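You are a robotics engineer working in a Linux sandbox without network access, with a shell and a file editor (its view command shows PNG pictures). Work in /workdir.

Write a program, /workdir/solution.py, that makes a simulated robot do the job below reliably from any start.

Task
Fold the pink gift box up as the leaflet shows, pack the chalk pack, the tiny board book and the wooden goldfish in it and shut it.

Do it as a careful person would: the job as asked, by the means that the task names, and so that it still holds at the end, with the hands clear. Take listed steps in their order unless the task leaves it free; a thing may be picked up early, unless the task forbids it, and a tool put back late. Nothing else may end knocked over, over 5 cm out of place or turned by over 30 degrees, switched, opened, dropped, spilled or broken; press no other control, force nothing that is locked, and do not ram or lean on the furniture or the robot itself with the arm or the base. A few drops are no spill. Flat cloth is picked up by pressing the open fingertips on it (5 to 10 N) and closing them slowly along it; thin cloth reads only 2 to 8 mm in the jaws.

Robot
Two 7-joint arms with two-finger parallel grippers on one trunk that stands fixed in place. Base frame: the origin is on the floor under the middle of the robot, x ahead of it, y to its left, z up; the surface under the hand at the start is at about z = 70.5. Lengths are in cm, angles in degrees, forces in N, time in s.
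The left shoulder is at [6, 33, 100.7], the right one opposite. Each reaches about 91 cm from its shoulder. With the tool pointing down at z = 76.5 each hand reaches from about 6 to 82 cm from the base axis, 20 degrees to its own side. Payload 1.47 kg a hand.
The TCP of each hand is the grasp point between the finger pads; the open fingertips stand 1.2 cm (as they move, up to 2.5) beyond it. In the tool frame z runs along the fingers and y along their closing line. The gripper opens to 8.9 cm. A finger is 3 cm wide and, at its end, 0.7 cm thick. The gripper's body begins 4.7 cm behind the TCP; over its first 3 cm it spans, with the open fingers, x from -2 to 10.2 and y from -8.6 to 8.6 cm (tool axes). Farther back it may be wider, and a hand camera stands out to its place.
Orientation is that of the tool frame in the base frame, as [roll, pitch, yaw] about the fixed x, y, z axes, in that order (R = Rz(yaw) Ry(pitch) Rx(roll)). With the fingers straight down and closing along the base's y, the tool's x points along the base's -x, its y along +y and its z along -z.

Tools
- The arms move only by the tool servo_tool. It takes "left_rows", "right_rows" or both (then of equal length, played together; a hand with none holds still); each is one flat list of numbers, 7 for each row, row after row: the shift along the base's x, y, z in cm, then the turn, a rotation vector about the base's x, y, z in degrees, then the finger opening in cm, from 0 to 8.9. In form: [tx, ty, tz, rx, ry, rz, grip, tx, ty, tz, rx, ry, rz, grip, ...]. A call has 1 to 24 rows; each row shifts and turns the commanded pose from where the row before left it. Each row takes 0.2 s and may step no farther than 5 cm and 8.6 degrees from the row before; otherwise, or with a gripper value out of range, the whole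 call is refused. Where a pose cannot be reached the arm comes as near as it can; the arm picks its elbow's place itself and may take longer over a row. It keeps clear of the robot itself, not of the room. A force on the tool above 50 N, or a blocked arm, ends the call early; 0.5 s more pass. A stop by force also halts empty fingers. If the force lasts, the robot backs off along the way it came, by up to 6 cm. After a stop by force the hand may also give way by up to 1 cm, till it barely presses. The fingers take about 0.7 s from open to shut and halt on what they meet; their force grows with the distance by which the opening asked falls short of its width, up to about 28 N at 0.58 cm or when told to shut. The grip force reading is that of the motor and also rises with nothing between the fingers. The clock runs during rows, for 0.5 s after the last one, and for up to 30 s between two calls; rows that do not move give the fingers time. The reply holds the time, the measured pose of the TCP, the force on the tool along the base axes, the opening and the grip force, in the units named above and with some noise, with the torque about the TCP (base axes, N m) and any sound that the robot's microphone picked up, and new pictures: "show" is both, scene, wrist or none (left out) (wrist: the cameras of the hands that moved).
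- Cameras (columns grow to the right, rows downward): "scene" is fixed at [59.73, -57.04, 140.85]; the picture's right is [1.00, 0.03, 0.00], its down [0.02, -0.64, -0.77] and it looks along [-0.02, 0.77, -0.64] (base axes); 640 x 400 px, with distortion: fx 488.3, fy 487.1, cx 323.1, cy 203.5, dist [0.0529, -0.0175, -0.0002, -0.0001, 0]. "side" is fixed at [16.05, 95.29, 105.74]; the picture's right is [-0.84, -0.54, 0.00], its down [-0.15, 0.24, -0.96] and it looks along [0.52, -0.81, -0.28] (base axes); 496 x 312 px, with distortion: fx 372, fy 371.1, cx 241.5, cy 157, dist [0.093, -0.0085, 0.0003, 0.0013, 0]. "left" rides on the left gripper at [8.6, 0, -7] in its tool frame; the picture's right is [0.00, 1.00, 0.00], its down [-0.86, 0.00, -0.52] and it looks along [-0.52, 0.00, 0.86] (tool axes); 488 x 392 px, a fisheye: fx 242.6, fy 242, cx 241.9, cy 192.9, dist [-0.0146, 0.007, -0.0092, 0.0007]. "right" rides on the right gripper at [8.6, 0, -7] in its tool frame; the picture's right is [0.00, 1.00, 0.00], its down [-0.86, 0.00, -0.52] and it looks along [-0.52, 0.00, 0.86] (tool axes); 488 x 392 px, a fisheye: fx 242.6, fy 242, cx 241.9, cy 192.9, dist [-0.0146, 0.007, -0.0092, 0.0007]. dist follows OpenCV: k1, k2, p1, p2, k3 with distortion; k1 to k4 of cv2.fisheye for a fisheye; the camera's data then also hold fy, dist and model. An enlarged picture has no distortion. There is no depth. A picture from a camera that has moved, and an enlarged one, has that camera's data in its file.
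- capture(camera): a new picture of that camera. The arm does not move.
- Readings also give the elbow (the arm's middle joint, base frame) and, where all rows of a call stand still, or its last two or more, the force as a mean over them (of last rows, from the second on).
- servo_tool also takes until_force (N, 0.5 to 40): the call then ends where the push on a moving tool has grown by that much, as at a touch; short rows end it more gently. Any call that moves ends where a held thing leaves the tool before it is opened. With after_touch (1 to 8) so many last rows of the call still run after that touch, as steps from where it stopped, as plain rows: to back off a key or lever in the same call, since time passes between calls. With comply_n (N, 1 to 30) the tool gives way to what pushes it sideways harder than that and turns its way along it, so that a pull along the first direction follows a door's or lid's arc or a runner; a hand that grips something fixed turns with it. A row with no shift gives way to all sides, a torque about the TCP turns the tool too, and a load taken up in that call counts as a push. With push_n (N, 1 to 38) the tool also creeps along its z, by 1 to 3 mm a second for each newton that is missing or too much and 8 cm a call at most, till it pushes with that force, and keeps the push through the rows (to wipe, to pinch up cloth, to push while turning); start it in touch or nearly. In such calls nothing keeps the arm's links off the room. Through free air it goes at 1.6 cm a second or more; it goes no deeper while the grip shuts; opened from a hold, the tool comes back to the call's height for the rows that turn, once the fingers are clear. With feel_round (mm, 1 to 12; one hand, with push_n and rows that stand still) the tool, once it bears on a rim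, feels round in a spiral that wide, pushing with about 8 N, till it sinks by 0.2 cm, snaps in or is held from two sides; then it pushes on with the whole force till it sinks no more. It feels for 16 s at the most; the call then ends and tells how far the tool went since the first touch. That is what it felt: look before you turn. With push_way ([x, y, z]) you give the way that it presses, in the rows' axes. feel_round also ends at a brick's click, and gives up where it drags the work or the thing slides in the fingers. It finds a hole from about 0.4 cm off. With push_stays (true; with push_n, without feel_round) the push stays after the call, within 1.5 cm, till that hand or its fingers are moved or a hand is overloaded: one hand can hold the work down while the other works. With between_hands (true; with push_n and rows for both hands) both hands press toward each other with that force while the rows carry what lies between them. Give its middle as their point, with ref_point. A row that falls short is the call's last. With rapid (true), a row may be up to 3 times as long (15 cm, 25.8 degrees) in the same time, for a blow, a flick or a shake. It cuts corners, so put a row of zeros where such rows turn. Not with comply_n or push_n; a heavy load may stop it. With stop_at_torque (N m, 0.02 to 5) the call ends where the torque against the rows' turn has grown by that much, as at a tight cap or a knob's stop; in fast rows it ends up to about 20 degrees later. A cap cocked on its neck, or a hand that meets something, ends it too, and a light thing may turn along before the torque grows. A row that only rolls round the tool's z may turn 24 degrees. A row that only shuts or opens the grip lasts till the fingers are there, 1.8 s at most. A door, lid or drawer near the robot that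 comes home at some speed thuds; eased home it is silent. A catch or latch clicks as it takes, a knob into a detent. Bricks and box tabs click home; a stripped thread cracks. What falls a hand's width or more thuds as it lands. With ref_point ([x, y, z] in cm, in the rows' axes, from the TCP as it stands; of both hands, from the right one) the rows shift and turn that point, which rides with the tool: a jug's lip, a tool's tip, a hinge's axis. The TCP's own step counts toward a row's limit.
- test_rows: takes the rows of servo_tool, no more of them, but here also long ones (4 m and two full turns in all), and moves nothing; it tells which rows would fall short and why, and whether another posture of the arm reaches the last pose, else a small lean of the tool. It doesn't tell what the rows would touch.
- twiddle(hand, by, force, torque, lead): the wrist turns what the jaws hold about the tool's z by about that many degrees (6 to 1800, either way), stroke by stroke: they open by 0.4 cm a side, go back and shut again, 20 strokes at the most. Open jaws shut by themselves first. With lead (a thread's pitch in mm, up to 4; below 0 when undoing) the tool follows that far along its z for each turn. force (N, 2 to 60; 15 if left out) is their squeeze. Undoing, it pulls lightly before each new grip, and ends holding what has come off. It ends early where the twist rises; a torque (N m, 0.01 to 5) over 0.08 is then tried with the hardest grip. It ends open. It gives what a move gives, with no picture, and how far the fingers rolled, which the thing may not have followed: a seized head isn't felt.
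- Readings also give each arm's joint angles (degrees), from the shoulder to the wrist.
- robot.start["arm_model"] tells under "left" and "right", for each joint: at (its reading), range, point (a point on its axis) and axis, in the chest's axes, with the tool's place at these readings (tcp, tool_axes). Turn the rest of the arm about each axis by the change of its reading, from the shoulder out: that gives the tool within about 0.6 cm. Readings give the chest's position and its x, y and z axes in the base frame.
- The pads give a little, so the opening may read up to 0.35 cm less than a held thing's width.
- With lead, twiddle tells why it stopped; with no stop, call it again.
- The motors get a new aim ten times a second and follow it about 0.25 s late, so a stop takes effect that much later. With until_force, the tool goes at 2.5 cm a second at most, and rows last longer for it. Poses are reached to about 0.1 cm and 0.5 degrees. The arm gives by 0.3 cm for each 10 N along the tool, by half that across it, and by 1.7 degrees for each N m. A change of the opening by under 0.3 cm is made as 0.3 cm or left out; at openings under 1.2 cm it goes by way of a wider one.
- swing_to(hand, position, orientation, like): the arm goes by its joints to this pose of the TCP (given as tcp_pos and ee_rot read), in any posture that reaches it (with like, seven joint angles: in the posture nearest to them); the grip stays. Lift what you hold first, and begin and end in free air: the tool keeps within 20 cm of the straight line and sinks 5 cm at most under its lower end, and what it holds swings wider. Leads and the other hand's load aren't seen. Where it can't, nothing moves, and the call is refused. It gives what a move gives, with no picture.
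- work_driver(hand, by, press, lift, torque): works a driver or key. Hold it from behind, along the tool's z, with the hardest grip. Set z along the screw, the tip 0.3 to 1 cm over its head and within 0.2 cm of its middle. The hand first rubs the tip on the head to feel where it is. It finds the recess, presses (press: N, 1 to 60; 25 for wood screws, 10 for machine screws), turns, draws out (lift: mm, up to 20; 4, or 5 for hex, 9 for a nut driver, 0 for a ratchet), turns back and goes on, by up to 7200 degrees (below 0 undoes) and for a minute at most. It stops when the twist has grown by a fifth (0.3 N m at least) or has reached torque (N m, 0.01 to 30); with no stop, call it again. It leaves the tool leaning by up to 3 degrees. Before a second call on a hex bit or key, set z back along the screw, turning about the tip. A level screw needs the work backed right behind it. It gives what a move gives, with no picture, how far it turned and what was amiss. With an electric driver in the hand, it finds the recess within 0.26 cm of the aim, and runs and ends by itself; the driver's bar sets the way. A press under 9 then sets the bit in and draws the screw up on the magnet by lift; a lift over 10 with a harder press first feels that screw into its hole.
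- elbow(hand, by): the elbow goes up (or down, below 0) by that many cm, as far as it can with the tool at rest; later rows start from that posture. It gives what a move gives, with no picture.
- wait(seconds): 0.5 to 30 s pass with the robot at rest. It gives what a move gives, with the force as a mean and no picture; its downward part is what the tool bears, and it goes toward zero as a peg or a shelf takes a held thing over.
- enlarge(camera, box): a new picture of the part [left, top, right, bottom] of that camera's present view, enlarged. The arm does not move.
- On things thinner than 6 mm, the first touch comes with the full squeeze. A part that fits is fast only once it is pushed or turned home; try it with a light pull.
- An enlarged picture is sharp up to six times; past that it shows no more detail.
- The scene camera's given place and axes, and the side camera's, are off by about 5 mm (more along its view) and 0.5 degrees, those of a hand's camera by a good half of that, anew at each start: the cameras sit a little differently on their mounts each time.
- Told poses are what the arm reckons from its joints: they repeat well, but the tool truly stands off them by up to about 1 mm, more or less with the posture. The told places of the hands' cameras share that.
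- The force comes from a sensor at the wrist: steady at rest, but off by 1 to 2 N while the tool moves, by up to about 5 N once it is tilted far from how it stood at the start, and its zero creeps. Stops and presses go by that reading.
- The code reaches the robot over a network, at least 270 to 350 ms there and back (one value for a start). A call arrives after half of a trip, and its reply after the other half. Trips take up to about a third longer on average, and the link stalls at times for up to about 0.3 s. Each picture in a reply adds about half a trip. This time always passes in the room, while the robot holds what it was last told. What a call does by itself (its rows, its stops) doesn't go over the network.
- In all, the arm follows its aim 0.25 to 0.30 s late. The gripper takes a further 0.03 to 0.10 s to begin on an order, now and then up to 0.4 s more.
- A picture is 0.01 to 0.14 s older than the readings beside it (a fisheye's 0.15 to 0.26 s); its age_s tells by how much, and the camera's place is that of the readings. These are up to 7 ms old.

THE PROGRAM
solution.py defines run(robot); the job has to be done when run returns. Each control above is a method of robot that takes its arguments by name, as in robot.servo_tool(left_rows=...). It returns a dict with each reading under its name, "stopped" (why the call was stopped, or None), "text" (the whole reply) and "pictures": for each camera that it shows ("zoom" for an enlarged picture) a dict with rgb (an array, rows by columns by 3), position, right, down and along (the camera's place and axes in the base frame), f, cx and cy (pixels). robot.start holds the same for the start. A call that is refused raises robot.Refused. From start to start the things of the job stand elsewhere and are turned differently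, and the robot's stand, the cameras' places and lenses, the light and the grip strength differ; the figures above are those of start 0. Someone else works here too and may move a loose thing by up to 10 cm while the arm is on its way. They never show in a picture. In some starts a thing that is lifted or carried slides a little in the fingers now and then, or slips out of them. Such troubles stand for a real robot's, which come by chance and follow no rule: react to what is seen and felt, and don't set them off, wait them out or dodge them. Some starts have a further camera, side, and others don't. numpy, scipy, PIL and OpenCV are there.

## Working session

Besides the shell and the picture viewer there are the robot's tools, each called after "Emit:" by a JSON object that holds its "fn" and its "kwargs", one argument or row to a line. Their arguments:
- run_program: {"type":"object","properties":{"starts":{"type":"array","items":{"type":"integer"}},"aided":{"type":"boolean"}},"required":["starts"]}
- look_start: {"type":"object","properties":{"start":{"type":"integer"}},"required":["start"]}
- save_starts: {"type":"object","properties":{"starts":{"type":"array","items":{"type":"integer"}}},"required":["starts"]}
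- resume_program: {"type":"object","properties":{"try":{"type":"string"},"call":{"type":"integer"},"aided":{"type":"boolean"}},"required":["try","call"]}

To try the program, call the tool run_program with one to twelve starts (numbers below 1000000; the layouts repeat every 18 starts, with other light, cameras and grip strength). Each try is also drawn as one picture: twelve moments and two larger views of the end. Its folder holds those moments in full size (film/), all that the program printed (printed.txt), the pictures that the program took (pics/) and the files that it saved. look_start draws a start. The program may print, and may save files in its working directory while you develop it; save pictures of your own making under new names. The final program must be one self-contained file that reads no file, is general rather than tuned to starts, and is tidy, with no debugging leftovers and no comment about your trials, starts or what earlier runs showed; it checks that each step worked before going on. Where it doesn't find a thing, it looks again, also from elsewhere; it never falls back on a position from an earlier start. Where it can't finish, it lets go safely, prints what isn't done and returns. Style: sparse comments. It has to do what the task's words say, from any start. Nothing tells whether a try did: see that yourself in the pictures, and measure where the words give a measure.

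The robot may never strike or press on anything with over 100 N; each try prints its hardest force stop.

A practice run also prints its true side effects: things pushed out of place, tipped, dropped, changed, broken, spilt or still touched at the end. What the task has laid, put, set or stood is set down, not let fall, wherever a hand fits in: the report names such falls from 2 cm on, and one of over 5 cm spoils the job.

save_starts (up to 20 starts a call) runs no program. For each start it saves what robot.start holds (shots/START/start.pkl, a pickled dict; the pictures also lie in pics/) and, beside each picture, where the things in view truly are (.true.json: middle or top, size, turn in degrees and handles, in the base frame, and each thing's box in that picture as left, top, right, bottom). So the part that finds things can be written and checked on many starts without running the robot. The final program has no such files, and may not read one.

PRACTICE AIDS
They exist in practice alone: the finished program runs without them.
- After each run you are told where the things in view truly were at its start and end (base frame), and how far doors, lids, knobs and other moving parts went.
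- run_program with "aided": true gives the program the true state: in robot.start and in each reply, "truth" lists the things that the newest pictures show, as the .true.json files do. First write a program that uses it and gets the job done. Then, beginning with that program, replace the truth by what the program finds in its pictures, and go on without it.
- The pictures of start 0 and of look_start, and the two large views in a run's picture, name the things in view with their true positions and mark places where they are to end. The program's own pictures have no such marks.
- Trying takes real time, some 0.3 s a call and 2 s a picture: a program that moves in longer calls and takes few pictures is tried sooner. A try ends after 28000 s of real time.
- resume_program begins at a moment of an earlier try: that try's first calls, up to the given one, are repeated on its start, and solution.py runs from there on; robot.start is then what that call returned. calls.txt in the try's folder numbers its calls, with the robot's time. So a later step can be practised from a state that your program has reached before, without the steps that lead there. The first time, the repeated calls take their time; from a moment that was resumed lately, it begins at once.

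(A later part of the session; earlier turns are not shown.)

```bash
cd /workdir; cat src/e_main.py; cat src/b_sight.py
```

```text
    def spot_toy(self, toy, view):
        near = (self.room.from_tray < 12) | (np.linalg.norm(GROUND[..., :2] - self.box.place[:2], axis=-1) < 32)
        place = find_toy(toy, view, TRAY, near & (self.room.from_things > 0.5))
        if place is not None:
            self.toys[toy] = place
        return place

    def seek_toy(self, toy):
        """Looks where the toy was last, then over the tray and on the way to the box."""
        tray, beside = self.room.tray[:2], self.box.point(-18 * V)[:2]
        last, behind = self.toys.get(toy, tray)[:2], (180, 200, 160)
        for spot, choices in ((last, USUAL), (last, behind), (tray, USUAL), (beside, USUAL), (beside, behind),
                              (tray + (10, 0), behind), (tray - (0, 12), behind), (self.box.place[:2], behind)):
            self.go_to_look(-1, self.outlook(-1, choices, box=Box(*spot, 0)))
            if self.spot_toy(toy, *self.views(-1)) is not None:
                return
        raise Failed("the %s isn't to be seen" % toy)

    def grasp_for(self, toy):
        """The best pose across the toy's width, with its lean and depth; it leans toward its camera side only."""
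        (length, width, height), (x, y, yaw, *_), arm = TOYS[toy], self.toys[toy], self.bot.arms[-1]
        floor = TRAY if self.room.from_tray[cells(vec(x, y))] < 0 else TABLE
        body = np.array([(10.4, 0, -8), (0, 8.6, -6), (0, -8.6, -6), (0, 0, -20)])
        options = []
        for lean in (10, 20, 30):
            depth = 1.28 - 1.6 * sind(lean) - 0.3 * (toy not in ASIDE)
            for side in yaw + np.arange(0, 360, 90 if length == width else 180):
                pose = tips_at(vec(x, y, floor + height - depth), tool(side, lean, side), width)
                near_box = np.maximum(0, ((8, 15, 24) - np.abs(self.box.local(pose[0] + body @ pose[1].T))).min(1)).max()
                fingers = pose[0] + np.outer((1, -1), pose[1][:, 1]) * (width / 2 + 1.2)
                crowded = sum(np.maximum(0, 1.6 + other[4] / 2 - np.linalg.norm(fingers[:, :2] - other[:2], axis=1)).max()
                              for name, other in self.toys.items() if name != toy and name not in self.packed)
                short = arm.shortfall([pose, shifted(pose, 6 * Z)] + self.box.world([stow_pose(0.9, 0, 1.2, lean, width)])).max()
                turned = np.linalg.norm(rotvec(pose[1] @ self.bot.aim(-1)[1].T)) > 30
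                effort = 0.25 * turned + lean / 100 + abs(arm.twist(*pose[:2]) - 60) / 2000
                options.append((short + near_box + crowded + effort, lean, depth, pose))
        return min(options, key=lambda option: option[0])[1:]

    def take(self, toy):
        """Where glare hides the toy from close above, a fresh look from afar has to do."""
        bot, width, sought = self.bot, TOYS[toy][1], toy not in self.toys
        if sought:
            self.seek_toy(toy)
        for _ in range(8):
            bot.glide(-1, opened(shifted(self.grasp_for(toy)[2], 6 * Z), width + 2.4))
            bot.raise_elbow(-1)
            sought = self.spot_toy(toy, *self.views(-1)) is None and not sought
            if sought:
                self.seek_toy(toy)
                continue
            lean, depth, pose = self.grasp_for(toy)
            if np.linalg.norm(pose[0] + 6 * Z - bot.aim(-1)[0]) > 1.2 or np.linalg.norm(rotvec(pose[1] @ bot.aim(-1)[1].T)) > 12:
                continue
            wide = opened(pose, width + 1.7)
            bot.move(-1, [shifted(wide, 2.2 * Z)], step=1.5)
            if bot.move(-1, [wide], step=0.4, until_force=5):
                self.lift(-1, 0.2)
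            short = (bot.aim(-1)[0] - pose[0])[2]
            if short < 0.8:
                bot.grip(-1, width - 0.6, step=0.5)
                if abs(bot.pose(-1)[2] - width + 0.1) < 0.42:
                    return lean, depth - short
                bot.grip(-1, min(8.9, max(width, bot.pose(-1)[2]) + 1.7))
            self.lift(-1, 2)
        raise Failed("the fingers don't get hold of the " + toy)

    def stow(self, toy, lean, depth):
        """Carries the toy low and round to the box's right side, then over its wall and down."""
        bot, (_, width, height), v = self.bot, TOYS[toy], SLOTS[toy]
        taken, clear = bot.aim(-1), 1.1 * (toy not in ASIDE)

        def at(u, v, z):
            pose = self.box.world([stow_pose(u, v, z, lean, width)])[0]
            unwind = rot(min(0, 150 - bot.arms[-1].twist(*pose[:2]) % 360) * (v < -10) * Z)
            return opened(tips_at(tips_of(pose), unwind @ pose[1], width), taken[2])

        bot.carrying = True
        bot.move(-1, [shifted(taken, 1.5 * Z), shifted(taken, 3.2 * Z)], step=0.7)
        bot.move(-1, [shifted(bot.aim(-1), min(0, tips_of(self.planned(-1))[1] - 27) * self.box.axes[:, 1])], step=2.0)
        bot.glide(-1, at(-1, -27, 4.4))
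        bot.raise_elbow(-1)
        if not self.update(self.views(1)):
            raise Failed("the box isn't to be seen")
        low = CARD + height - depth + clear
        bot.move(-1, [at(-1, -18, 4.4), at(-1, -15, 8.2), at(-1, v, 8.2)], step=2.0)
        for u in (0.7, -0.1):
            bot.move(-1, [at(u, v, 7.6)], step=1.0)
            if not bot.move(-1, [at(u, v, low + 0.6)], step=0.5, until_force=4):
                bot.move(-1, [at(u, v, low - 0.3 * (not clear))], step=0.15, until_force=3)
            if tips_of(bot.pose(-1))[2] - TABLE < 4.6:
                break
        else:
            raise Failed("the %s doesn't go down into the box" % toy)
        bot.carrying = False
        bot.grip(-1, width + 0.6)
        self.lift(-1, 2)

    def put_back(self, taken):
        """Sets a toy that is still in the fingers down where it was taken, or as near to there as the arm gets."""
        bot = self.bot
        if bot.pose(-1)[2] > bot.aim(-1)[2] + 0.15:
            with suppress(OutOfReach):
                self.lift(-1, max(0, TABLE + 9 - tips_of(bot.aim(-1))[2]))
                bot.glide(-1, shifted(taken, 7 * Z))
                bot.play()
            bot.move(-1, [shifted(bot.aim(-1), (taken[0] - bot.aim(-1)[0]) * Z)], step=0.4, until_force=4)

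    def push_aside(self, toy):
        """Near a wall there is no room for the fingers, so a toy is pushed there."""
        now, goal, side = self.packed[toy], ASIDE[toy], np.sign(ASIDE[toy])

        def at(v, gap, height):
            return stow_pose(0.7, side * (TOYS[toy][1] / 2 + 0.65 + gap) - v, height, 10, 0.0)

        if not 0.5 < side * (goal - now) < 4.5:
            return
        self.rise_inside()
        self.go(-1, [at(now, 0.7, 8), at(now, 0.7, 2.8)], step=1.5)
        if not self.go(-1, [at(now, 0.7, 1.5)], step=0.4, until_force=4):
            self.go(-1, [at(goal, 0, 1.5)], step=0.25, rest=2)
            self.go(-1, [at(goal, 0.4, 1.5)])
        self.lift(-1, 2)
        self.rise_inside()

    def rise_inside(self):
        """Takes the right hand to where it looks down into the box."""
        if np.abs(tips_of(self.planned(-1))[:2]).max() < 6:
            self.go(-1, [shifted(self.planned(-1), max(0, 9 - tips_of(self.planned(-1))[2]) * Z), PEEK], step=2.0)
        else:
            self.stand_back(1, self.box.world([PEEK]))
            self.glide(-1, shifted(PEEK, 14 * V))
            self.go(-1, [PEEK])

    def toys_inside(self, view):
        floor = footprint([rectangle(10.8, 16.2)], self.box.place, 0.5)
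        found = {toy: find_toy(toy, view, TABLE + CARD, floor) for toy in TOYS}
        return {toy: self.box.local(vec(*place[:2], TABLE))[1] for toy, place in found.items() if place is not None}

    def look_inside(self, toy):
        self.rise_inside()
        views = self.views(-1, 1)
        if not self.update(views[1:]):
            self.go(-1, [shifted(PEEK, 22 * V)])
            self.look()
            self.rise_inside()
            views = self.views(-1)
        self.packed = self.toys_inside(views[0])
        for aside in (5.5, -5.5):
            if toy not in self.packed:
                self.go(-1, [shifted(PEEK, aside * V)])
                self.packed |= self.toys_inside(*self.views(-1))

    def pack(self, toy):
        if self.holder or self.plan(FOR_PACKING, (-1,))[1] is not None:
            self.bring(FOR_PACKING, -1)
            self.let_go()
        self.stand_back(1, self.box.world([PEEK]))
        for other in ASIDE:
            if other in self.packed:
                self.push_aside(other)
        if tips_of(self.planned(-1))[1] < 15 and tips_of(self.planned(-1))[2] < 20:
            self.go(-1, [shifted(self.planned(-1), (20 - tips_of(self.planned(-1))[1]) * V)], step=4.0)
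        elif tips_of(self.planned(-1))[2] > 20:
            self.bot.straighten(-1, limit=20)
        grasp = self.take(toy)
        taken = self.bot.aim(-1)
        try:
            self.stow(toy, *grasp)
        except Failed:
            self.put_back(taken)
            raise

    def work(self, what, done, step, look=None):
        """Repeats a step, told how often it has been tried, until a look shows that it is done."""
        self.caution, troubled = 0.0, False
        for attempt in range(6):
            try:
                if troubled:
                    self.retreat()
                    self.look()
                    if look:
                        look()
                    troubled = False
                if done():
                    return
                if attempt < 5:
                    step(attempt)
                    (look or self.look)()
            except Failed as why:
                print("%s: %s" % (what, why))
                troubled = True
                if isinstance(why, OutOfReach) or "blocked" in str(why):
                    self.caution += 0.7
                    self.tolerated.clear()
        raise Failed("couldn't " + what)

    def fold_side(self, s):
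        def angle(*parts):
            return self.angle(*parts, side=s)

        self.work("square the lid", lambda: self.angle("back") > 81 and self.angle("back", "lid") < 94, lambda n: self.square_lid(4 * n))
        self.work("raise the %s wall" % HAND[s], lambda: angle("outer") > 35 and angle("top", "inner") > 36, lambda n: self.raise_side(s, n))
        self.work("lock the %s wall" % HAND[s], lambda: s in self.seated and angle("outer") > 82, lambda n: self.lock_side(s, n))

    def do(self):
        angle, work = self.angle, self.work
        for view in self.survey():
            for toy in TOYS:
                self.spot_toy(toy, view)
        work("fold the front wall", lambda: angle("front") > 70, lambda n: self.fold_front())
        work("lift the lid", lambda: angle("lid") > 8 or angle("back") > 18, lambda n: self.prise_lid(8.5 + 1.5 * n))
        work("lift the back wall", lambda: angle("back") > 18, lambda n: self.lift_back())
        work("fold the back wall", lambda: angle("back") > 80, lambda n: self.push_back(148 + 3 * n))
        for s in (-1, 1):
            work("straighten the lid", lambda: angle("lid") < 10, lambda n: self.square_lid(4 * n))
            work("fold the %s ears" % HAND[s], lambda: not self.unfolded_ears(s), lambda n: self.fold_ears(s, 160 + 3 * n))
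        for s in (1, -1):
            self.fold_side(s)
        for toy in TOYS:
            work("pack the " + toy, lambda: toy in self.packed, lambda n: self.pack(toy), lambda: self.look_inside(toy))
        self.go(-1, [shifted(self.planned(-1), 14 * V)])
        self.look()
        for s in (-1, 1):
            work("fold the %s wing" % HAND[s], lambda: angle("wing", side=s) > 84, lambda n: self.fold_wing(s, 162 + 4 * n))
        work("bend the flap", lambda: angle("flap") > 36, lambda n: self.bend_flap(93 + 8 * n))
        work("shut the lid", lambda: self.tucked() and angle("lid") > 86, self.shut)


def run(robot):
    job = Job(robot)
    try:
        job.do()
    except Failed as why:
        left = ["fold the box"] * (len(job.seated) < 2) + ["pack the " + toy for toy in TOYS if toy not in job.packed]
        print("Giving up: %s. Not done: %s." % (why, ", ".join(left + ["shut the lid"])))
        job.retreat()


# ---------------------------------------------------------------- pictures

CELL = 0.25
CORNER = vec(25, -55)
GROUND = np.stack(np.meshgrid(np.arange(25, 105, CELL), np.arange(-55, 75, CELL), [0.0], indexing="ij"), -1)[:, :, 0]


def sample(image, pixels):
    flat = pixels.reshape(-1, pixels.shape[-2], 2).astype(np.float32)
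    return cv2.remap(image, flat[..., 0], flat[..., 1], cv2.INTER_LINEAR).reshape(pixels.shape[:-1] + image.shape[2:])


def pinkness(rgb):
    r, g, b = np.moveaxis(np.log(rgb + 3), -1, 0)
    return r + b - 2 * g


class View:
    """A hand camera's picture; `mount` is the shift and turn by which that camera is off its told place."""

    def __init__(self, picture, mount, other_hand):
        self.picture, self.mount, self.other_hand = picture, mount, other_hand
        self.rgb = cv2.GaussianBlur(picture["rgb"].astype(np.float32), (0, 0), 0.7)
        self.axes = Rotation.from_matrix(np.array([picture[k] for k in ("right", "down", "along")]).T).as_matrix()
        self.centre, self.focal = vec(picture["cx"], picture["cy"]), vec(picture["f"], picture["fy"])
        rows, columns = np.indices(self.rgb.shape[:2])
        x, y = (columns - self.centre[0]) / self.focal[0], (rows - self.centre[1]) / self.focal[1]
        between_fingers = (np.abs(x) < 0.28) & (y < 0.56)
        self.open = ((np.hypot(x, y) < 0.98) & ((y < 0.11) | between_fingers)).astype(np.float32)

    @property
    def position(self):
        return self.picture["position"] + self.axes @ self.mount[:3]

    def project(self, points):
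        local = (points - self.position) @ (self.axes @ rot(self.mount[3:]))
        radius = np.hypot(local[..., 0], local[..., 1]) + 1e-9
        angle = np.arctan2(radius, local[..., 2])
        bent = np.minimum(angle, 1.2)
        angle = angle * (1 + bent ** 2 * np.polyval(self.picture["dist"][::-1], bent ** 2))
        return self.centre + self.focal * local[..., :2] * (angle / radius)[..., None]

    def from_above(self, height):
        """The picture laid on a level plane, and where it shows that plane."""
        pixels = self.project(GROUND + height * Z)
        return sample(self.rgb, pixels), sample(self.open, pixels) > 0.99


def cells(points):
    index = np.round((points[..., :2] - CORNER) / CELL).astype(int)
    return tuple(np.clip(index[..., i], 0, GROUND.shape[i] - 1) for i in (0, 1))


def stamp(outlines, yaw, radius):
    mask, n = np.zeros((2 * radius + 1,) * 2, np.uint8), radius
    for outline in outlines:
        points = np.asarray(outline) @ rot(yaw * Z)[:2, :2].T / CELL + n
        cv2.fillPoly(mask, [np.round(points[:, ::-1] * 16).astype(np.int32)], 1, shift=4)
    return mask.astype(np.float32)


def match(evidence, outlines, yaws, rim):
    """Where a flat shape lies best: evidence for it inside, against it in a rim all round. Returns x, y, yaw, score."""
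    radius = int((max(np.linalg.norm(o, axis=1).max() for o in outlines) + rim) / CELL) + 2
    padded, best = np.pad(evidence.astype(np.float32), radius), (0, 0, 0, -1)
    for yaw in yaws:
        inside = stamp(outlines, yaw, radius)
        around = cv2.dilate(inside, np.ones((int(2 * rim / CELL) + 1,) * 2)) - inside
        scores = cv2.matchTemplate(padded, (inside / inside.sum() - around / around.sum()) / 2, cv2.TM_CCORR)
        at = np.unravel_index(scores.argmax(), scores.shape)
        if scores[at] > best[3]:
            best = (*GROUND[at][:2], yaw, scores[at])
    return vec(*best)


def rectangle(length, width):
    return np.array([(1, 1), (-1, 1), (-1, -1), (1, -1)]) * (length / 2, width / 2)


TRAY_SHAPE = rectangle(27, 20)


def find_blank(views):
    evidence = np.zeros(GROUND.shape[:2])
    for view in views:
        rgb, seen = view.from_above(TABLE + CARD)
        evidence += seen * np.clip((pinkness(rgb) - 0.08) / 0.1, -1, 1)
    outlines = [panel[3] for panel in PANELS.values()]
    yaw = match(np.clip(evidence, -1, 1), outlines, range(-180, 180, 8), 2.0)[2]
    found = match(np.clip(evidence, -1, 1), outlines, yaw + np.arange(-5, 6), 2.0)
    return found[:3] if found[3] > 0.65 else None


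def footprint(outlines, place, rim=0.0):
    mask = np.zeros(GROUND.shape[:2], np.uint8)
    for outline in outlines:
        points = (np.asarray(outline) @ rot(place[2] * Z)[:2, :2].T + place[:2] - CORNER) / CELL
        cv2.fillPoly(mask, [np.round(points[:, ::-1] * 16).astype(np.int32)], 1, shift=4)
    return distance_to(mask > 0) <= rim


def distance_to(mask):
    return cv2.distanceTransform((~mask).astype(np.uint8), cv2.DIST_L2, 5) * CELL


class Room:
    """The table's near edge, the tray, and how far each spot is from the tray and from other things."""

    def __init__(self, views, place):
        flat = [panel[3] for panel in PANELS.values()]
        blank = footprint(flat, place, 1.5)
        tint, seen = self.off_table_colour(views, footprint(flat, place, 5) & ~blank & (GROUND[..., 0] > place[0] - 4))
        self.edge = self.near_edge(views, blank, place[0] - 4)
        table = seen & ~blank & (GROUND[..., 0] > self.edge + 1)
        odd = np.clip(np.linalg.norm(tint, axis=-1) / 0.06 - 1, -1, 1)
        self.tray = match(table * odd - 0.5 * blank, [TRAY_SHAPE], range(0, 180, 3), 1.5)
        tray = footprint([TRAY_SHAPE], self.tray, 0.3)
        things = table & (np.linalg.norm(tint, axis=-1) > 0.13) & ~footprint([TRAY_SHAPE], self.tray, 2.5)
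        self.from_things = distance_to(cv2.morphologyEx(things.astype(np.uint8), cv2.MORPH_OPEN, np.ones((5, 5))) > 0)
        self.from_tray = distance_to(tray) - distance_to(~tray)

    @staticmethod
    def near_edge(views, blank, farthest):
        """The x at which the colour changes in the same way all along y."""
        xs, total, count = GROUND[3:-3, 0, 0], 0, 40
        for view in views:
            rgb, seen = view.from_above(TABLE)
            logs = np.log(rgb + 3)
            light = logs.mean(-1, keepdims=True)
            colour = np.ma.array(np.dstack([logs - light, 0.3 * light]), mask=np.dstack([~seen | blank] * 4))
            steps = colour[6:] - colour[:-6]
            total += np.linalg.norm(np.ma.median(steps, 1).filled(0), axis=1) * steps[..., 0].count(1)
            count += steps[..., 0].count(1)
        return xs[np.argmax(np.convolve(total / count, np.ones(5), "same") * (xs < farthest))]

    @staticmethod
    def off_table_colour(views, table):
        """Each spot's colour against that of the table, from the view that is nearest to it."""
        total, weight = np.zeros(GROUND.shape[:2] + (2,)), np.zeros(GROUND.shape[:2] + (1,))
        for view in views:
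            rgb, seen = view.from_above(TABLE)
            rgb = cv2.GaussianBlur(rgb, (0, 0), 1.2)
            colour = np.stack([pinkness(rgb), np.log((rgb[..., 0] + 3) / (rgb[..., 1] + 3))], -1)
            if (seen & table).sum() > 300:
                nearness = seen[..., None] * (40 / np.linalg.norm(GROUND + TABLE * Z - view.position, axis=-1, keepdims=True)) ** 12
                total += (colour - np.median(colour[seen & table], axis=0)) * nearness
                weight += nearness
        return total / (weight + 1e-12), weight[..., 0] > 0

    def clearance(self, points):
        """How far points in the base frame are from other things, and the low ones from the tray with its toys."""
        at = cells(points)
        return np.minimum(self.from_things[at] - 1, np.maximum(self.from_tray[at], points[..., 2] - TRAY - 1.7))


def toy_mask(toy, rgb):
    r, g, b = np.moveaxis(np.log(rgb + 3), -1, 0)
    if toy == "chalk pack":
        return (b - r > 0.25) & (b - g > 0.1)
    return (r - g > 0.38) & (g - b > 0.45) if toy == "wooden goldfish" else (g - r > 0.25) & (g - b > 0.2)


def find_toy(toy, view, floor, where):
    """Middle, heading of the long side, length and width of a toy that lies on this floor, within the mask `where`."""
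    length, width, height = TOYS[toy]
    rgb, seen = view.from_above(floor + 0.8 * height)
    mask = cv2.morphologyEx((toy_mask(toy, rgb) & seen).astype(np.uint8), cv2.MORPH_CLOSE, np.ones((3, 3)))
    whole, best = distance_to(~seen) > 0.5, (0.4, None)
    for contour in cv2.findContours(mask, cv2.RETR_EXTERNAL, cv2.CHAIN_APPROX_NONE)[0]:
        at = contour[:, 0, 1], contour[:, 0, 0]
        if len(contour) < 30 or not whole[at].all() or where[at].mean() < 0.6:
            continue
        middle, sides, yaw = cv2.minAreaRect(GROUND[at][:, :2].astype(np.float32))
        misfit = abs(np.log(max(sides) / (length + 0.3))) + abs(np.log(max(min(sides), 0.1) / (width + 0.3)))
        if misfit < best[0]:
            best = (misfit, vec(*middle, yaw + 90 * (sides[1] > sides[0]), max(sides), min(sides)))
    return best[1]
```

```bash
cd /workdir; head -60 runs/082_start1013/trace.txt; echo; cat runs/082_start1016/log.txt | cut -c1-250 | head -60
```

```text
   swing 2 survey/look_from:1050 left [ 62  -1 -63   0   1   0  -1]
     5 t14 survey/look_from:1046 L13 [ 5.18 11.15 17.86] F[0 0 0] w8.89 q[-43,49,44,69,-16,80,70] R13 [ -6.09 -20.88  17.55] F[0 0 1] w8.89 q[28,43,10,72,11,57,85]   
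   swing 6 survey/look_from:1050 left [ 26  -8 -44   0  31   0 -16]
     6 t16 survey/look_from:1050 L0 [ 5.21 11.1  17.86] F[0 0 0] w8.89 R0 [ -6.12 -20.91  17.5 ] F[0 0 0] w8.89   
     7 t17 survey/look_from:1050 L2 [ 5.2  11.15 17.85] F[0 0 0] w8.89 q[-16,42,0,69,15,80,54]   
     8 t18 survey/look_from/views:1016 L2 [ 5.2  11.15 17.86] F[0 0 0] w8.89 q[-16,42,0,69,15,80,54] R2 [ -6.13 -20.91  17.5 ] F[0 0 0] w8.89 q[28,43,10,72,11,57,85]   
     9 t21 survey/look_from:1046 L8 [-5.23  8.84 27.85] F[0 0 1] w8.89 q[-8,1,-7,114,19,58,105] R8 [-13.36 -14.63  27.5 ] F[0 0 0] w8.89 q[41,26,4,83,8,54,122]   
     10 t23 survey/look_from/views:1016 L2 [-5.19  8.85 27.82] F[0 0 0] w8.89 q[-8,1,-7,114,19,58,105] R2 [-13.36 -14.64  27.49] F[0 0 0] w8.89 q[41,26,4,83,8,54,122]   
calibrate 0.000 [63.27 32.97  8.5 ] err [-0.13 -0.13 -0.06] [-0.12  0.07 -0.36  0.42 -0.15 -0.25] [ 0.16  0.38  0.26 -0.1   0.11 -0.03] 2.8s []
survey edge 51.0 tray [71.75 -4.   87.    0.65] things cm2 355.3125
  toy chalk pack n 4 None ([66.7, -10.1, 71.9], 81)
  toy tiny board book n 4 None ([72.0, 0.3, 71.9], 98)
  toy wooden goldfish n 4 None ([75.5, -11.1, 71.9], 94)
  toy chalk pack n 4 [ 66.42 -10.16  81.57   8.06   4.25] ([66.7, -10.1, 71.9], 81)
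  toy tiny board book n 4 None ([72.0, 0.3, 71.9], 98)
  toy wooden goldfish n 4 [ 75.12 -11.25  90.     7.     3.75] ([75.5, -11.1, 71.9], 94)
     12 t29 rise_inside/stand_back/go_to_look:1033 L8 [ 5.22  9.02 27.83] F[0 0 0] w8.89 q[-4,18,0,89,17,78,68]   
     13 t35 - R24 [ -2.75 -12.24  22.78] F[0 0 0] w8.89 q[17,31,26,86,-16,52,-42]   
     14 t41 - R24 [-2.06  0.05 14.97] F[0 0 0] w8.89 q[28,53,35,65,-41,60,-130]   
     15 t43 - R2 [-1.98  5.52 15.06] F[0 0 0] w8.89 q[38,62,33,48,-41,67,-131]   
     16 t49 take:1570 R24 [  3.92 -29.73  13.72] F[0 0 0] w7.68 q[8,45,18,76,-12,52,-45]   
     17 t55 take:1570 R23 [  6.93 -34.56   7.92] F[0 0 0] w5.89 q[18,64,-7,45,17,69,98]   
     18 t56 take/views:1016 R2 [  6.93 -34.56   7.92] F[0 0 0] w5.89 q[18,64,-7,45,17,69,98]   
  toy wooden goldfish n 18 [ 75.38 -11.12  90.     7.25   3.25] ([75.5, -11.1, 71.9], 94)
     19 t58 take:1580 R3 [  7.19 -34.6    3.93] F[0 0 0] w5.26 q[17,69,-7,43,18,66,98]   
     20 t60 take:1580 R6 [  7.14 -34.62   1.64] F[0 0 0] w5.26 q[17,71,-7,43,18,64,98] {'until_force': 5}  
     21 t63 take:1585 R7 [  7.17 -34.59   1.46] F[0 0 0] w3.59 q[17,71,-7,43,18,64,98]   
taken (10, np.float64(0.7021629157329115)) 3.59
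     22 t65 - R6 [  7.19 -34.55   4.4 ] F[0 0 0] w3.59 q[17,68,-7,43,18,67,98]   
lifted 3.59 {'name': 'wooden goldfish', 'centre': [75.5, -11.1, 74.9], 'size': [6.7, 3.6, 1.6], 'yaw': 94.0, 'tilt': 0, 'foot_top_z': [74.1, 75.7]}
     24 t70 - R17 [  7.2  -34.63   5.72] F[0 0 0] w5.50 q[17,68,-7,43,17,68,99]   
     25 t74 go_to_look:1033 R14 [-9.38 -7.77 27.37] F[ 0 -1  0] w8.89 q[39,18,0,95,14,53,106]   
     26 t79 - R24 [ -3.04 -13.22  22.45] F[0 0 0] w8.89 q[20,30,20,87,-11,51,-53]   
     27 t86 - R24 [-1.92  2.67 14.94] F[0 0 0] w8.89 q[34,55,29,59,-37,61,-131]   
     28 t87 - R1 [-1.85  5.19 15.03] F[0 0 0] w8.89 q[39,60,29,50,-37,64,-131]   
     29 t92 take:1570 R24 [  4.26 -29.81  13.65] F[0 0 0] w7.68 q[12,45,12,74,-6,52,-48]   
     30 t98 take:1570 R23 [  7.27 -34.63   7.75] F[0 0 0] w5.89 q[18,67,-11,40,21,71,98]   
     31 t100 take/views:1016 R2 [  7.25 -34.66   7.81] F[0 0 0] w5.89 q[18,67,-11,40,21,71,98]   
  toy wooden goldfish n 31 [ 75.5  -11.25  90.     7.5    3.5 ] ([75.6, -11.1, 71.9], 94)
     32 t102 take:1580 R3 [  7.31 -34.72   4.13] F[0 0 0] w5.23 q[14,66,-5,50,28,63,89]   
     33 t104 take:1580 R6 [  7.24 -34.76   1.93] F[0 0 0] w5.23 q[14,68,-5,49,28,61,88] {'until_force': 5}  
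     34 t107 take:1585 R7 [  7.43 -34.69   2.22] F[-1  0  3] w2.96 q[14,69,-5,47,28,63,89]  STOP 
     35 t108 take:1585 R1 [  7.29 -34.82   2.08] F[-1 -1  4] w2.96 q[14,68,-5,49,28,62,88]   
     36 t111 take:1570 R9 [  7.18 -34.89   8.1 ] F[-1  0  0] w6.01 q[14,62,-6,50,27,66,90]   
     37 t112 take/views:1016 R2 [  7.17 -34.9    8.06] F[0 0 0] w6.01 q[14,62,-6,50,27,66,90]   
  toy wooden goldfish n 37 [ 75.53 -10.79 101.31   7.75   3.58] ([75.5, -10.7, 71.9], 104)
     38 t115 take:1570 R3 [  7.31 -34.31   7.79] F[0 0 0] w6.01 q[11,78,17,20,-7,81,94]   
     39 t116 take/views:1016 R2 [  7.31 -34.29   7.81] F[0 0 0] w6.01 q[11,78,17,20,-7,81,94]   
  toy wooden goldfish n 39 [ 75.57 -10.77 107.35   7.35   3.49] ([75.5, -10.7, 71.9], 104)
   ! 40 take:1580 ['right hand out of reach, approached as far as the arm can: row 1 (row 1: the arm is stretched; short by 1.3 cm and 2.0 degrees)']
     40 t118 take:1580 R3 [  7.32 -34.28   7.75] F[0 0 0] w5.73 q[11,78,17,20,-7,81,94]   
FAILED the right hand can't reach t: 117.8
left_tcp_pos: [60.82, 30.19, 99.49]
left_ee_rot: [-179.9, 17.9, 76.9]
left_wrist_force: [0.6, 0.0, 0.2]
left_moment: [-0.01, 0.07, -0.03]
left_grip_width: 8.89
left_gripper_force: 0.2
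left_joint angles: [-4.2, 18.4, 0.0, 89.3, 17.4, 78.4, 68.3]
left_elbow: [20.2, 33.98, 126.8]

   swing 3 survey/look_from:1050 left [-43   0  44   0  -1   0   0]
   swing 9 survey/look_from:1050 left [-48  -2  50   1  -5  -2   4]
calibrate 0.000 [ 57.43  31.68 -15.64] err [0.13 0.08 0.2 ] [-0.19  0.03 -0.44  0.08 -0.07 -0.11] [ 0.01  0.13 -0.1  -0.39  0.27 -0.08] 2.7s []
survey edge 41.25 tray [61.   -9.25 90.    0.64] things cm2 808.5
  toy wooden goldfish n 19 [56.84 -3.05 94.09  7.48  3.38] ([56.4, -3.1, 71.9], 99)
taken (10, np.float64(0.7021629157329115)) 3.57
lifted 3.57 {'name': 'wooden goldfish', 'centre': [56.8, -3.1, 74.8], 'size': [6.7, 3.6, 1.6], 'yaw': -80.0, 'tilt': 0, 'foot_top_z': [74.0, 75.6]}
taken (10, np.float64(0.7021629157329115)) 3.6
lifted 3.6 {'name': 'wooden goldfish', 'centre': [57.1, -2.9, 74.9], 'size': [6.7, 3.6, 1.6], 'yaw': -79.0, 'tilt': 0, 'foot_top_z': [74.1, 75.7]}
taken (10, np.float64(0.7021629157329115)) 3.6
lifted 3.6 {'name': 'wooden goldfish', 'centre': [57.4, -2.9, 74.9], 'size': [6.7, 3.6, 1.6], 'yaw': -79.0, 'tilt': 0, 'foot_top_z': [74.1, 75.7]}
END n 52 t 159.9
```

```bash
cd /workdir; cat src/c_ways.py | sed -n 95,232p; cat src/z_dev.py | head -150; ls runs/082_start1013 runs/082_start1013/pics | head -70
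```

```text
def side_angles(a, b):
    top = np.interp(b, [0, 26, 48, 115, 162, 180], [0, 14, 27, 97, 97, 82])
    return {"left outer": a, "left top": top, "left inner": b - top}


def side_way(a, b, depth):
    """The outer pad behind the inner wall, with the outer wall raised by a and the inner one by b more."""
    edge, axes = outside_at("left inner", side_angles(a, b), -1.5, 20.82)
    R = side_tool(38, np.interp(a, [40, 85], [0, 15]))
    return pad_behind(edge, axes[:, 1], axes[:, 2], R, 5.0, depth, V)


SIDE_KEYS = [(7, 8, 2.0), (20, 14, 2.2), (40, 20, 2.6), (90, 25, 3.0), (90, 67, 2.55), (90, 110, 2.1)]


def side_fork_way(a, b):
    """The outer finger backs the outer wall while the inner one rolls the inner wall over; the palm ends above their top."""
    point, axes = outside_at("left inner", side_angles(a, b), 1.5, 15.31 + np.interp(b, [90, 150, 180], [2.8, 3.9, 3.1]))
    R = side_tool(np.interp(a + b, [140, 180, 225], [36, 25, 0]), 40)
    point = point - 1.3 * abs(R[:, 0] @ axes[:, 2]) * axes[:, 2]
    outer = np.interp(b, [50, 90, 120, 180], [10.4, 9.4, 9.15, 8.98]) + 8 * cosd(a)
    return tips_at(point, R, np.clip((outer - point[1]) / abs(R[1, 1]), 0, 4.5), -V)


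def stow_pose(u, v, height, lean, grip):
    return tips_at(vec(u, v, height), tool(180, lean, 180), grip)


PEEK = stow_pose(-2, 0, 15, 15, 8.9)


def wing_way(back, lid, b):
    point, axes = outside_at("left wing", {"back": back, "lid": lid, "left wing": b}, 17.3, 11.4)
    toward = np.interp(b, [0, 70, 160], [70, 110, 135])
    return poke(point, axes[:, 2], tool(toward + 180, 68, toward))


def flap_grip(back, lid, f):
    """From the side, so that bending the flap only rolls the wrist."""
    point, axes = outside_at("flap", {"back": back, "lid": lid, "flap": f}, 25.5, 4.5)
    R = rot(-(back + lid + f - 90) * V) @ tool(90, 82, 90)
    return tips_at(point + CARD / 2 * axes[:, 2], R, CARD)


TUCK_KEYS = [(31, 110, 0, 0), (44, 116, 0, 0), (53, 118, 1, 0), (62, 118, 11, 0), (72, 118, 20, 0)]
LID_KEYS = [(72, 20, 5.35), (74, 10, 5.5), (76, 5, 7.2), (84, 0, 7.5)]


def bending_keys(lid, flap):
    """The lid yields as the flap is pressed; fingers that follow it don't have to slide on the flap."""
    last = max(24, min(lid + 6, 53))
    return [(lid + (last - lid) * a, flap + (100 - flap) * b, 0, gap)
            for a, b, gap in ((0, 0, 2.5), (0.45, 0.16, 2.0), (0.75, 0.44, 1.2), (0.92, 0.8, 0.3), (1, 1, 0))]


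def tuck_way(lid, flap, tilt, gap):
    """One fingertip on the flap, the other `gap` behind the lid; a flap that points up meets the fingertip's outer edge."""
    angles, edge = {"back": 90, "lid": lid, "flap": flap}, 0.65 * (lid + flap < 90)
    point = outside_at("flap", angles, 25.05 + edge, 1)[0] + edge * U
    hinge, axes = outside_at("lid", angles, 11.2, 1)
    turn, out = rot(-tilt * V), np.interp(point[2], [9.5, 14, 19], [0, 15, 28])
    grip = np.clip((hinge - point) @ axes[:, 2] / (turn[:, 0] @ axes[:, 2]) + gap, 1.5, 8.9)
    return tips_at(point + 1.25 * sind(out) * turn[:, 2], turn @ tool(90, out, 90), grip, -U)


def lid_way(lid, lean, grip):
    point, _ = outside_at("lid", {"back": 90, "lid": lid}, 15.85, 1)
    return tips_at(point, rot(-lean * V) @ tool(90), grip, U)


# How the other hand holds the box, and from which side it comes; a hold with an opening is a pinch.
Hold = namedtuple("Hold", "pose side opening", defaults=(BESIDE, None))
DRAG = Hold(tips_at(vec(8.3, 8.3, CARD), tool(90), 7.0), LOW)
HOLD_MIDDLE = Hold(poke(vec(2.8, 1.0, CARD), -Z, tool(0, 40, 90)))
HOLD_FLOOR = Hold(poke(vec(0.7, 6.0, CARD), -Z, tool(228, 40, 90)))
HOLD_SIDE = Hold(poke(vec(0.3, 13.8, CARD), -Z, tool(0, 40, 90)))
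CLAMP = Hold(tips_at(vec(-5.4, 4.2, 3.2), tool(90, 30, 90), CARD), BESIDE, 3.5)
SIDE_CLAMP = Hold(tips_at(vec(-0.7, 8.5, 4.5), tool(0, 47, 180), 0.9), BESIDE, 3.5)
LID_CLAMP = Hold(lid_grip(90, 0, 35), ABOVE, 6.0)
BACKING = Hold(poke(vec(5.4, 0, 4.3), -U, tool(-30, 60, 55)))


# ---------------------------------------------------------------- where the box has to lie for each step

class Needs:
    """Poses of the working hand, holds of the other one, and spots (u, v) that must be on the table or past its edge."""

    def __init__(self, work, holds, on_table=((-5.4, 4.2), (-5.4, -4.2)), off_table=(), least_x=0.0):
        self.work, self.holds, self.least_x = work, holds, least_x
        self.other = [pose for hold in holds for pose in entered([hold.pose], 8 if hold.opening else 6, hold.side)]
        self.on_table, self.off_table = (np.array([(*p, 0) for p in spots]).reshape(-1, 3) for spots in (on_table, off_table))

    def ways(self, s):
        return [(hand, way) for hand, way in ((s, self.work), (-s, self.other)) if way]

    def lack_of_room(self, s, places, room, margin):
        body = np.array([(0, 1, 2.4), (0, -1, 2.4), (0, 8.6, -6), (0, -8.6, -6), (10.4, 0, -8), (0, 0, -20)])
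        points = [p + (body + np.outer([1, -1, 0, 0, 0, 0], V) * grip / 2) @ R.T
                  for hand, way in self.ways(s) for p, R, grip in Box(0, 0, 0).world(way, hand)]
        lack = np.maximum(0, 1.8 + margin - room.clearance(placed(np.concatenate(points) - TABLE * Z, places)).min(1))
        lack += np.maximum(0, self.least_x + margin - places[:, 0]) / 3
        on, off = (placed(spots * (1, s, 1), places)[..., 0] - room.edge for spots in (self.on_table, self.off_table))
        return lack + np.maximum(0, 0.3 + 0.7 * margin - on).sum(1) + np.maximum(0, off + 0.9 + 0.9 * margin).sum(1)

    def lack_of_reach(self, s, places, arms, margin):
        return sum(arms[hand].shortfall([pose for place in places for pose in Box(*place).world(way, hand)], 0.7 + 1.8 * margin)
                   .reshape(len(places), -1).max(1) for hand, way in self.ways(s))


def placed(points, places):
    """Points of the box frame in the base frame, for each of several places of the box."""
    turns = Rotation.from_euler("z", places[:, 2:], degrees=True).as_matrix()
    return points @ turns.mT + np.c_[places[:, :2], np.full(len(places), TABLE)][:, None]


def entered(way, by, side):
    return porch(way[0], by, side) + way


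FOR_FRONT = Needs(entered([shifted(front_way(0), -2 * U)] + [front_way(a) for a in (45, 90, 148)], 2, LOW),
                  [HOLD_MIDDLE], on_table=[(-2, 0)], off_table=[(-10, 1.9), (-10, 5.1)])
FOR_BACK = Needs(entered([prise_way(0, -2.5)], 0, LOW) + entered([shifted(back_lift_way(0, 12), 2.5 * V), back_lift_way(63, 35)], 0, LOW)
                 + entered([back_entry(22, 19), back_way(22, 19, 23.5), back_way(98, 33, 24)], 0, LOW + 10 * Z)
                 + entered([back_way(68, 17, 12, 24), back_way(148, 12, 11.6, 5)], 0, ABOVE),
                 [HOLD_MIDDLE, HOLD_FLOOR, HOLD_SIDE], on_table=[(-1, 0), (-2, -7), (-2, -14.2)])
FOR_EARS = Needs([pose for wall in ("back", "front") for pose in entered([ear_way(wall, 85, b) for b in (-20, 30, 90, 158)], 7, BESIDE)],
                 [CLAMP], least_x=47.0)
FOR_SIDE = Needs(entered([shifted(side_way(*SIDE_KEYS[0]), V)] + [side_way(*key) for key in SIDE_KEYS[2:]], 5, BESIDE)
                 + [side_fork_way(25, 57), side_fork_way(90, 120)] + entered([side_fork_way(90, 180)], 6, BESIDE), [CLAMP])
FOR_SQUARING = Needs(entered([lid_grip(70, -4), lid_grip(85, 22), lid_grip(98, -20)], 7, ABOVE), [CLAMP], on_table=[(-5.4, -4.2), (-2, 4.2)])
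FOR_PACKING = Needs([stow_pose(0.7, v, z, lean, 5) for v, lean in ((-2.9, 10), (2.9, 10), (0, 20)) for z in (1.2, 9)]
                    + [PEEK, shifted(PEEK, 20 * V)], [])
FOR_WING = Needs(entered([wing_way(90, 0, b) for b in (-25, 70, 165)], 7, BESIDE), [LID_CLAMP])
FOR_FLAP = Needs(entered([flap_grip(90, 0, 0), flap_grip(90, 0, 92)], 9, BESIDE), [SIDE_CLAMP])
FOR_SHUTTING = Needs(entered([tuck_way(*key) for key in bending_keys(0, 50)[::4] + TUCK_KEYS[::2]] + [LID_PRESS], 4.5, ABOVE),
                     [BACKING._replace(pose=shifted(BACKING.pose, 2 * U))], on_table=[(-7, 0), (-4.5, 9), (-4.5, -9)])


import builtins, pickle, sys, time, traceback
_LOG, _TRACE = open("log.txt", "w"), open("trace.txt", "w")
np.set_printoptions(precision=2, suppress=True, linewidth=200)
def note(*a): builtins.print(*a, file=_LOG, flush=True); builtins.print(*a, file=_TRACE, flush=True)
def trace(*a): builtins.print(*a, file=_TRACE, flush=True)
print = note
NAMES = {"front wall": "front", "back wall": "back", "tuck flap": "flap"}
def _name(t):
    n = t["name"][14:]
    return NAMES.get(n, n).replace(" outer wall", " outer").replace(" inner wall", " inner").replace(" wall top", " top").replace("lid wing", "wing")
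def true_angles(T): return {_name(t): t["now"] for t in T.values() if "now" in t and "gift" in t["name"]}
def abbr(k): return "".join(w[0] for w in k.split()) if " " in k else k
def short(A, least=2.5): return " ".join("%s=%.0f" % (abbr(k), v) for k, v in sorted(A.items()) if abs(v) > least)
def true_place(T):
    b = T.get("pink gift box")
    if b is None: return None
    yaw = wrap(b["yaw"] + 90); c = np.array(b["centre"][:2]); num = 0; den = 25.
    for n, p in (("front wall", (-5.4, 0)), ("back wall", (5.4, 0)), ("left outer wall", (0, 8.83)), ("right outer wall", (0, -8.83))):
        t = T.get("pink gift box " + n)
        if t: w = np.dot(p, p); num += w * wrap(azimuth(np.array(t["pivot"][:2]) - c) - azimuth(p) - yaw); den += w
    return vec(*c, yaw + num / den)
CALLS, TRUTH, WATCH, LOOKS, MODE, JOB, BASE, STOP = [0], {}, set(), [0], {"net": True, "save": True, "limit": 1400, "tries": 4, "q": True}, [], {}, set()
def _caller():
    f = sys._getframe(1); names = []
    while f:
        n = f.f_code.co_name
        if (n in Job.__dict__ or n in Bench.__dict__) and not n.startswith("_") and n not in ("do", "work", "fold_side", "go", "glide"): names.append("%s:%d" % (n, f.f_lineno) if not names else n)
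        f = f.f_back
    return "/".join(names[::-1]) or "-"
def _scene(bot):
    if "truth" not in bot.api.start: return {}
    CALLS[0] += 1
    return {t["name"]: t for t in bot.api.capture(camera="scene").get("truth", [])}
_call = Robot.call
def _logged(self, control, **a):
    before = self.reading; r = _call(self, control, **a); CALLS[0] += 1; n = CALLS[0]
    if r.get("pictures"):
        TRUTH.clear(); TRUTH.update({t["name"]: t for t in r.get("truth", [])})
        for p in r["pictures"].values(): p["n"] = n
    ex = [l for l in r["text"].split("\n") if l.strip() and not l.startswith(("left_", "right_", "t:", "chest", "left joints", "right joints", "stopped", "picture", "Picture", "stops so far"))]
    who = _caller()
    if ex and control != "elbow": note("   !", n, who, [e[:130] for e in ex])
    if r.get("stopped") and ("until_force" not in a or "limit" in r["stopped"]) and "left the tool" not in r["stopped"]: note("   stopped", n, who, r["stopped"][:110])
    if control == "elbow": trace("   elbow", n, who, a["hand"], round(a["by"]), np.round(before[a["hand"] + "_joint angles"]).astype(int), np.round(r[a["hand"] + "_joint angles"]).astype(int), "%.1fs" % (r["t"] - before["t"])); ex = []
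    if control == "swing_to": note("   swing", n, who, a["hand"], (np.array(a["like"]) - before[a["hand"] + "_joint angles"]).round().astype(int))
    if JOB and JOB[0].box is not None:
        B = JOB[0].box; parts = []
        for s, h in HAND.items():
            if h + "_rows" in a or control != "servo_tool" or JOB[0].holder == s:
                F = vec(*r.get(h + "_mean force", r[h + "_wrist_force"])) @ B.axes
                parts.append("%s%s %s F%s w%.2f" % (h[0].upper(), len(a.get(h + "_rows", ())) // 7, B.local(tips_of(self.measured(s))).round(2), F.round(0).astype(int), self.measured(s)[2]) + (" q%s" % np.round(r[h + "_joint angles"]).astype(int).tolist()).replace(", ", ",") * (h + "_rows" in a and MODE["q"]))
        extra = ""
        if any(w in who for w in WATCH) and control == "servo_tool":
            T = _scene(self); tp = true_place(T)
            extra = "| %s | d %s" % (short({k: v + 1e-9 for k, v in true_angles(T).items() if abs(v - BASE.get(k, 0)) > 1.5}, 0), None if tp is None else (tp - B.place).round(1))
        trace("    ", n, "t%.0f" % r["t"], who, " ".join(parts), {k: v for k, v in a.items() if k in ("until_force", "push_n")} or "", "STOP" if r.get("stopped") else "", extra)
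    return r
Robot.call = _logged
_init = Job.__init__
def _logged_init(self, robot): _init(self, robot); JOB.append(self)
Job.__init__ = _logged_init
def _dump(self, views, prior, T):
    if not MODE["save"]: return
    pickle.dump(dict(views=[({k: v for k, v in w.picture.items() if k != "rgb"}, [s for s in HAND if self.mounts[s] is w.mount][0], w.other_hand) for w in views], truth=T, prior=prior,
                     mounts=self.mounts, result=(self.box.place, dict(self.box.angles)), who=_caller(), n=CALLS[0]), open("look%03d.pkl" % LOOKS[0], "wb"))
_update = Bench.update
def _logged_update(self, views):
    LOOKS[0] += 1; T = dict(TRUTH); T = _scene(self.bot) | T; tp, A = true_place(T), true_angles(T)
    prior = (self.box.place.copy(), dict(self.box.angles), dict(self.before), set(self.seated), self.held_at is CLAMP)
    t = time.process_time(); ok = _update(self, views); t = time.process_time() - t
    _dump(self, views, prior, T)
    got = self.box.angles
    shown = " ".join("%s=%.0f%s" % (abbr(k), v, "(%.0f)" % A[k] if k in A else "") for k, v in sorted(got.items()) if abs(A.get(k, v) - BASE.get(k, 0)) > 2.5 or k in prior[2] or abs(A.get(k, v) - v) > 6)
    err = "" if tp is None else "err %s" % (self.box.place - tp).round(2)
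    if MODE["net"] and tp is not None:
        off = {k: v for k, v in A.items() if k in got and abs(got[k] - v) > 10 and not (k[-3:] == "ear" and k.split()[0] in [HAND[s] for s in self.seated])}
        if off or not ok or np.abs((self.box.place - tp) / (0.6, 0.6, 2.5)).max() > 1:
            err += " NET %s" % list(off); self.box.place = tp; self.box.angles.update(off); self.before = {}; ok = True
    note(" look", LOOKS[0], "n", CALLS[0], self.box.place.round(1), "d", (self.box.place - prior[0]).round(1), shown, err, "" if ok else "UNSEEN", "%.1fs" % t)
    BASE.update(got); BASE.update(A)
    return ok
Bench.update = _logged_update
_work = Job.work
def _state(self):
    if MODE["save"]: pickle.dump({k: v for k, v in self.__dict__.items() if k not in ("bot", "room", "tolerated", "box", "held_at")} | {"box": self.box.__dict__, "sent": self.bot.sent, "queue": self.bot.queue,
        "held": [k for k, v in globals().items() if v is self.held_at and k.isupper()]}, open("state%04d.pkl" % CALLS[0], "wb"))
def _logged_work(self, what, done, step, look=None):
    def logged(n):
        if self.bot.reading["t"] > MODE["limit"] or n >= MODE["tries"]: raise SystemExit
        note("#", what, n, "n", CALLS[0], "t", self.bot.reading["t"]); _state(self); step(n)
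    if what in STOP: raise SystemExit
    if RESUME and what != RESUME[2]: return
    RESUME.clear()
    _work(self, what, done, logged, look)
Job.work = _logged_work
_plan = Bench.plan
def _logged_plan(self, needs, sides, *a):
    t = time.process_time(); s, goal = _plan(self, needs, sides, *a); t = time.process_time() - t
    if goal is not None or t > 1:
        g = self.box.place if goal is None else goal
        note("  plan", [k for k, v in globals().items() if v is needs][0], s, goal, "lack", needs.lack_of_room(s, g[None], self.room, 0).round(1), needs.lack_of_reach(s, g[None], self.bot.arms, 0).round(1), "%.1fs" % t)
    return s, goal
Bench.plan = _logged_plan
_calibrate = calibrate
def calibrate(box, silhouettes, mounts):
    prior = box.place.copy(); t = time.process_time(); m = _calibrate(box, silhouettes, mounts); t = time.process_time() - t
    T = dict(TRUTH); T = _scene(JOB[0].bot) | T; tp = true_place(T); _dump(JOB[0], [s.view for s in silhouettes], (prior,), T)
    note("calibrate %.3f" % m, box.place, "" if tp is None else "err %s" % (box.place - tp), mounts[1], mounts[-1], "%.1fs" % t, [(*t["centre"][:2], t["yaw"] % 180) for t in T.values() if "tray" in t["name"]])
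    TRUTH.update(T)
    return m
_survey = Bench.survey
def _logged_survey(self):
    r = _survey(self)
    note("survey edge", self.room.edge, "tray", self.room.tray, "things cm2", (self.room.from_things == 0).sum() / 16)
    if MODE["save"]: pickle.dump((self.room.__dict__, {k: self.bot.api.start[k] for k in ("arm_model", "chest position")}), open("room.pkl", "wb"))
    return r
Bench.survey = _logged_survey
_find_toy = find_toy
def find_toy(toy, view, floor, where):
    r = _find_toy(toy, view, floor, where); t = TRUTH.get(toy)
    if r is not None or t and floor == TRAY: (trace if r is None or t is None or np.linalg.norm(r[:2] - t["centre"][:2]) < .4 else note)("  toy", toy, "n", view.picture.get("n"), r, t and (t["centre"], round(t["yaw"] % 180)))
    return r
_run = run
RESUME = []
def _resume(robot):
    d, n, _ = RESUME; d = "/workdir/runs/" + d
    room, model = pickle.load(open(d + "/room.pkl", "rb")); S = pickle.load(open(d + "/state%04d.pkl" % n, "rb"))
    for k, v in model.items(): robot.start.setdefault(k, v)
    pickle.dump((room, model), open("room.pkl", "wb"))
    def survey(self):
        self.room = Room.__new__(Room); self.room.__dict__.update(room); self.box = Box(0, 0, 0); self.box.__dict__.update(S.pop("box"))
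        self.bot.sent, self.bot.queue, held = S.pop("sent"), S.pop("queue"), S.pop("held")
        self.__dict__.update(S); self.held_at = globals()[held[0]] if self.holder and held else LID_CLAMP if self.holder else None
        CALLS[0] = n; BASE.update(self.box.angles)
        return []
    Bench.survey = survey
    go, look = Bench.go, Bench.look
    Bench.go = lambda self, *a, **k: None if RESUME else go(self, *a, **k)
    Bench.look = lambda self: None if RESUME else look(self)
def run(robot):
    try: RESUME and _resume(robot); _run(robot)
    except SystemExit: note("exit")
    except Exception: note(traceback.format_exc())
    note("END n", CALLS[0], "t", JOB[0].bot.reading["t"])
runs/082_start1013:
calls.txt
film
film.png
log.txt
look000.pkl
pics
printed.txt
room.pkl
solution.py
trace.txt

runs/082_start1013/pics:
000_left.json
000_left.png
000_right.json
000_right.png
000_scene.json
000_scene.png
000_side.json
000_side.png
005_left.json
005_left.png
005_right.json
005_right.png
010_left.json
010_left.png
010_right.json
010_right.png
013_left.json
013_left.png
013_right.json
013_right.png
014_scene.json
014_scene.png
025_right.json
025_right.png
031_scene.json
031_scene.png
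044_right.json
044_right.png
052_right.json
052_right.png
054_right.json
054_right.png
068_right.json
068_right.png
072_right.json
072_right.png
074_right.json
074_right.png
077_right.json
077_right.png
084_right.json
084_right.png
090_scene.json
090_scene.png
```

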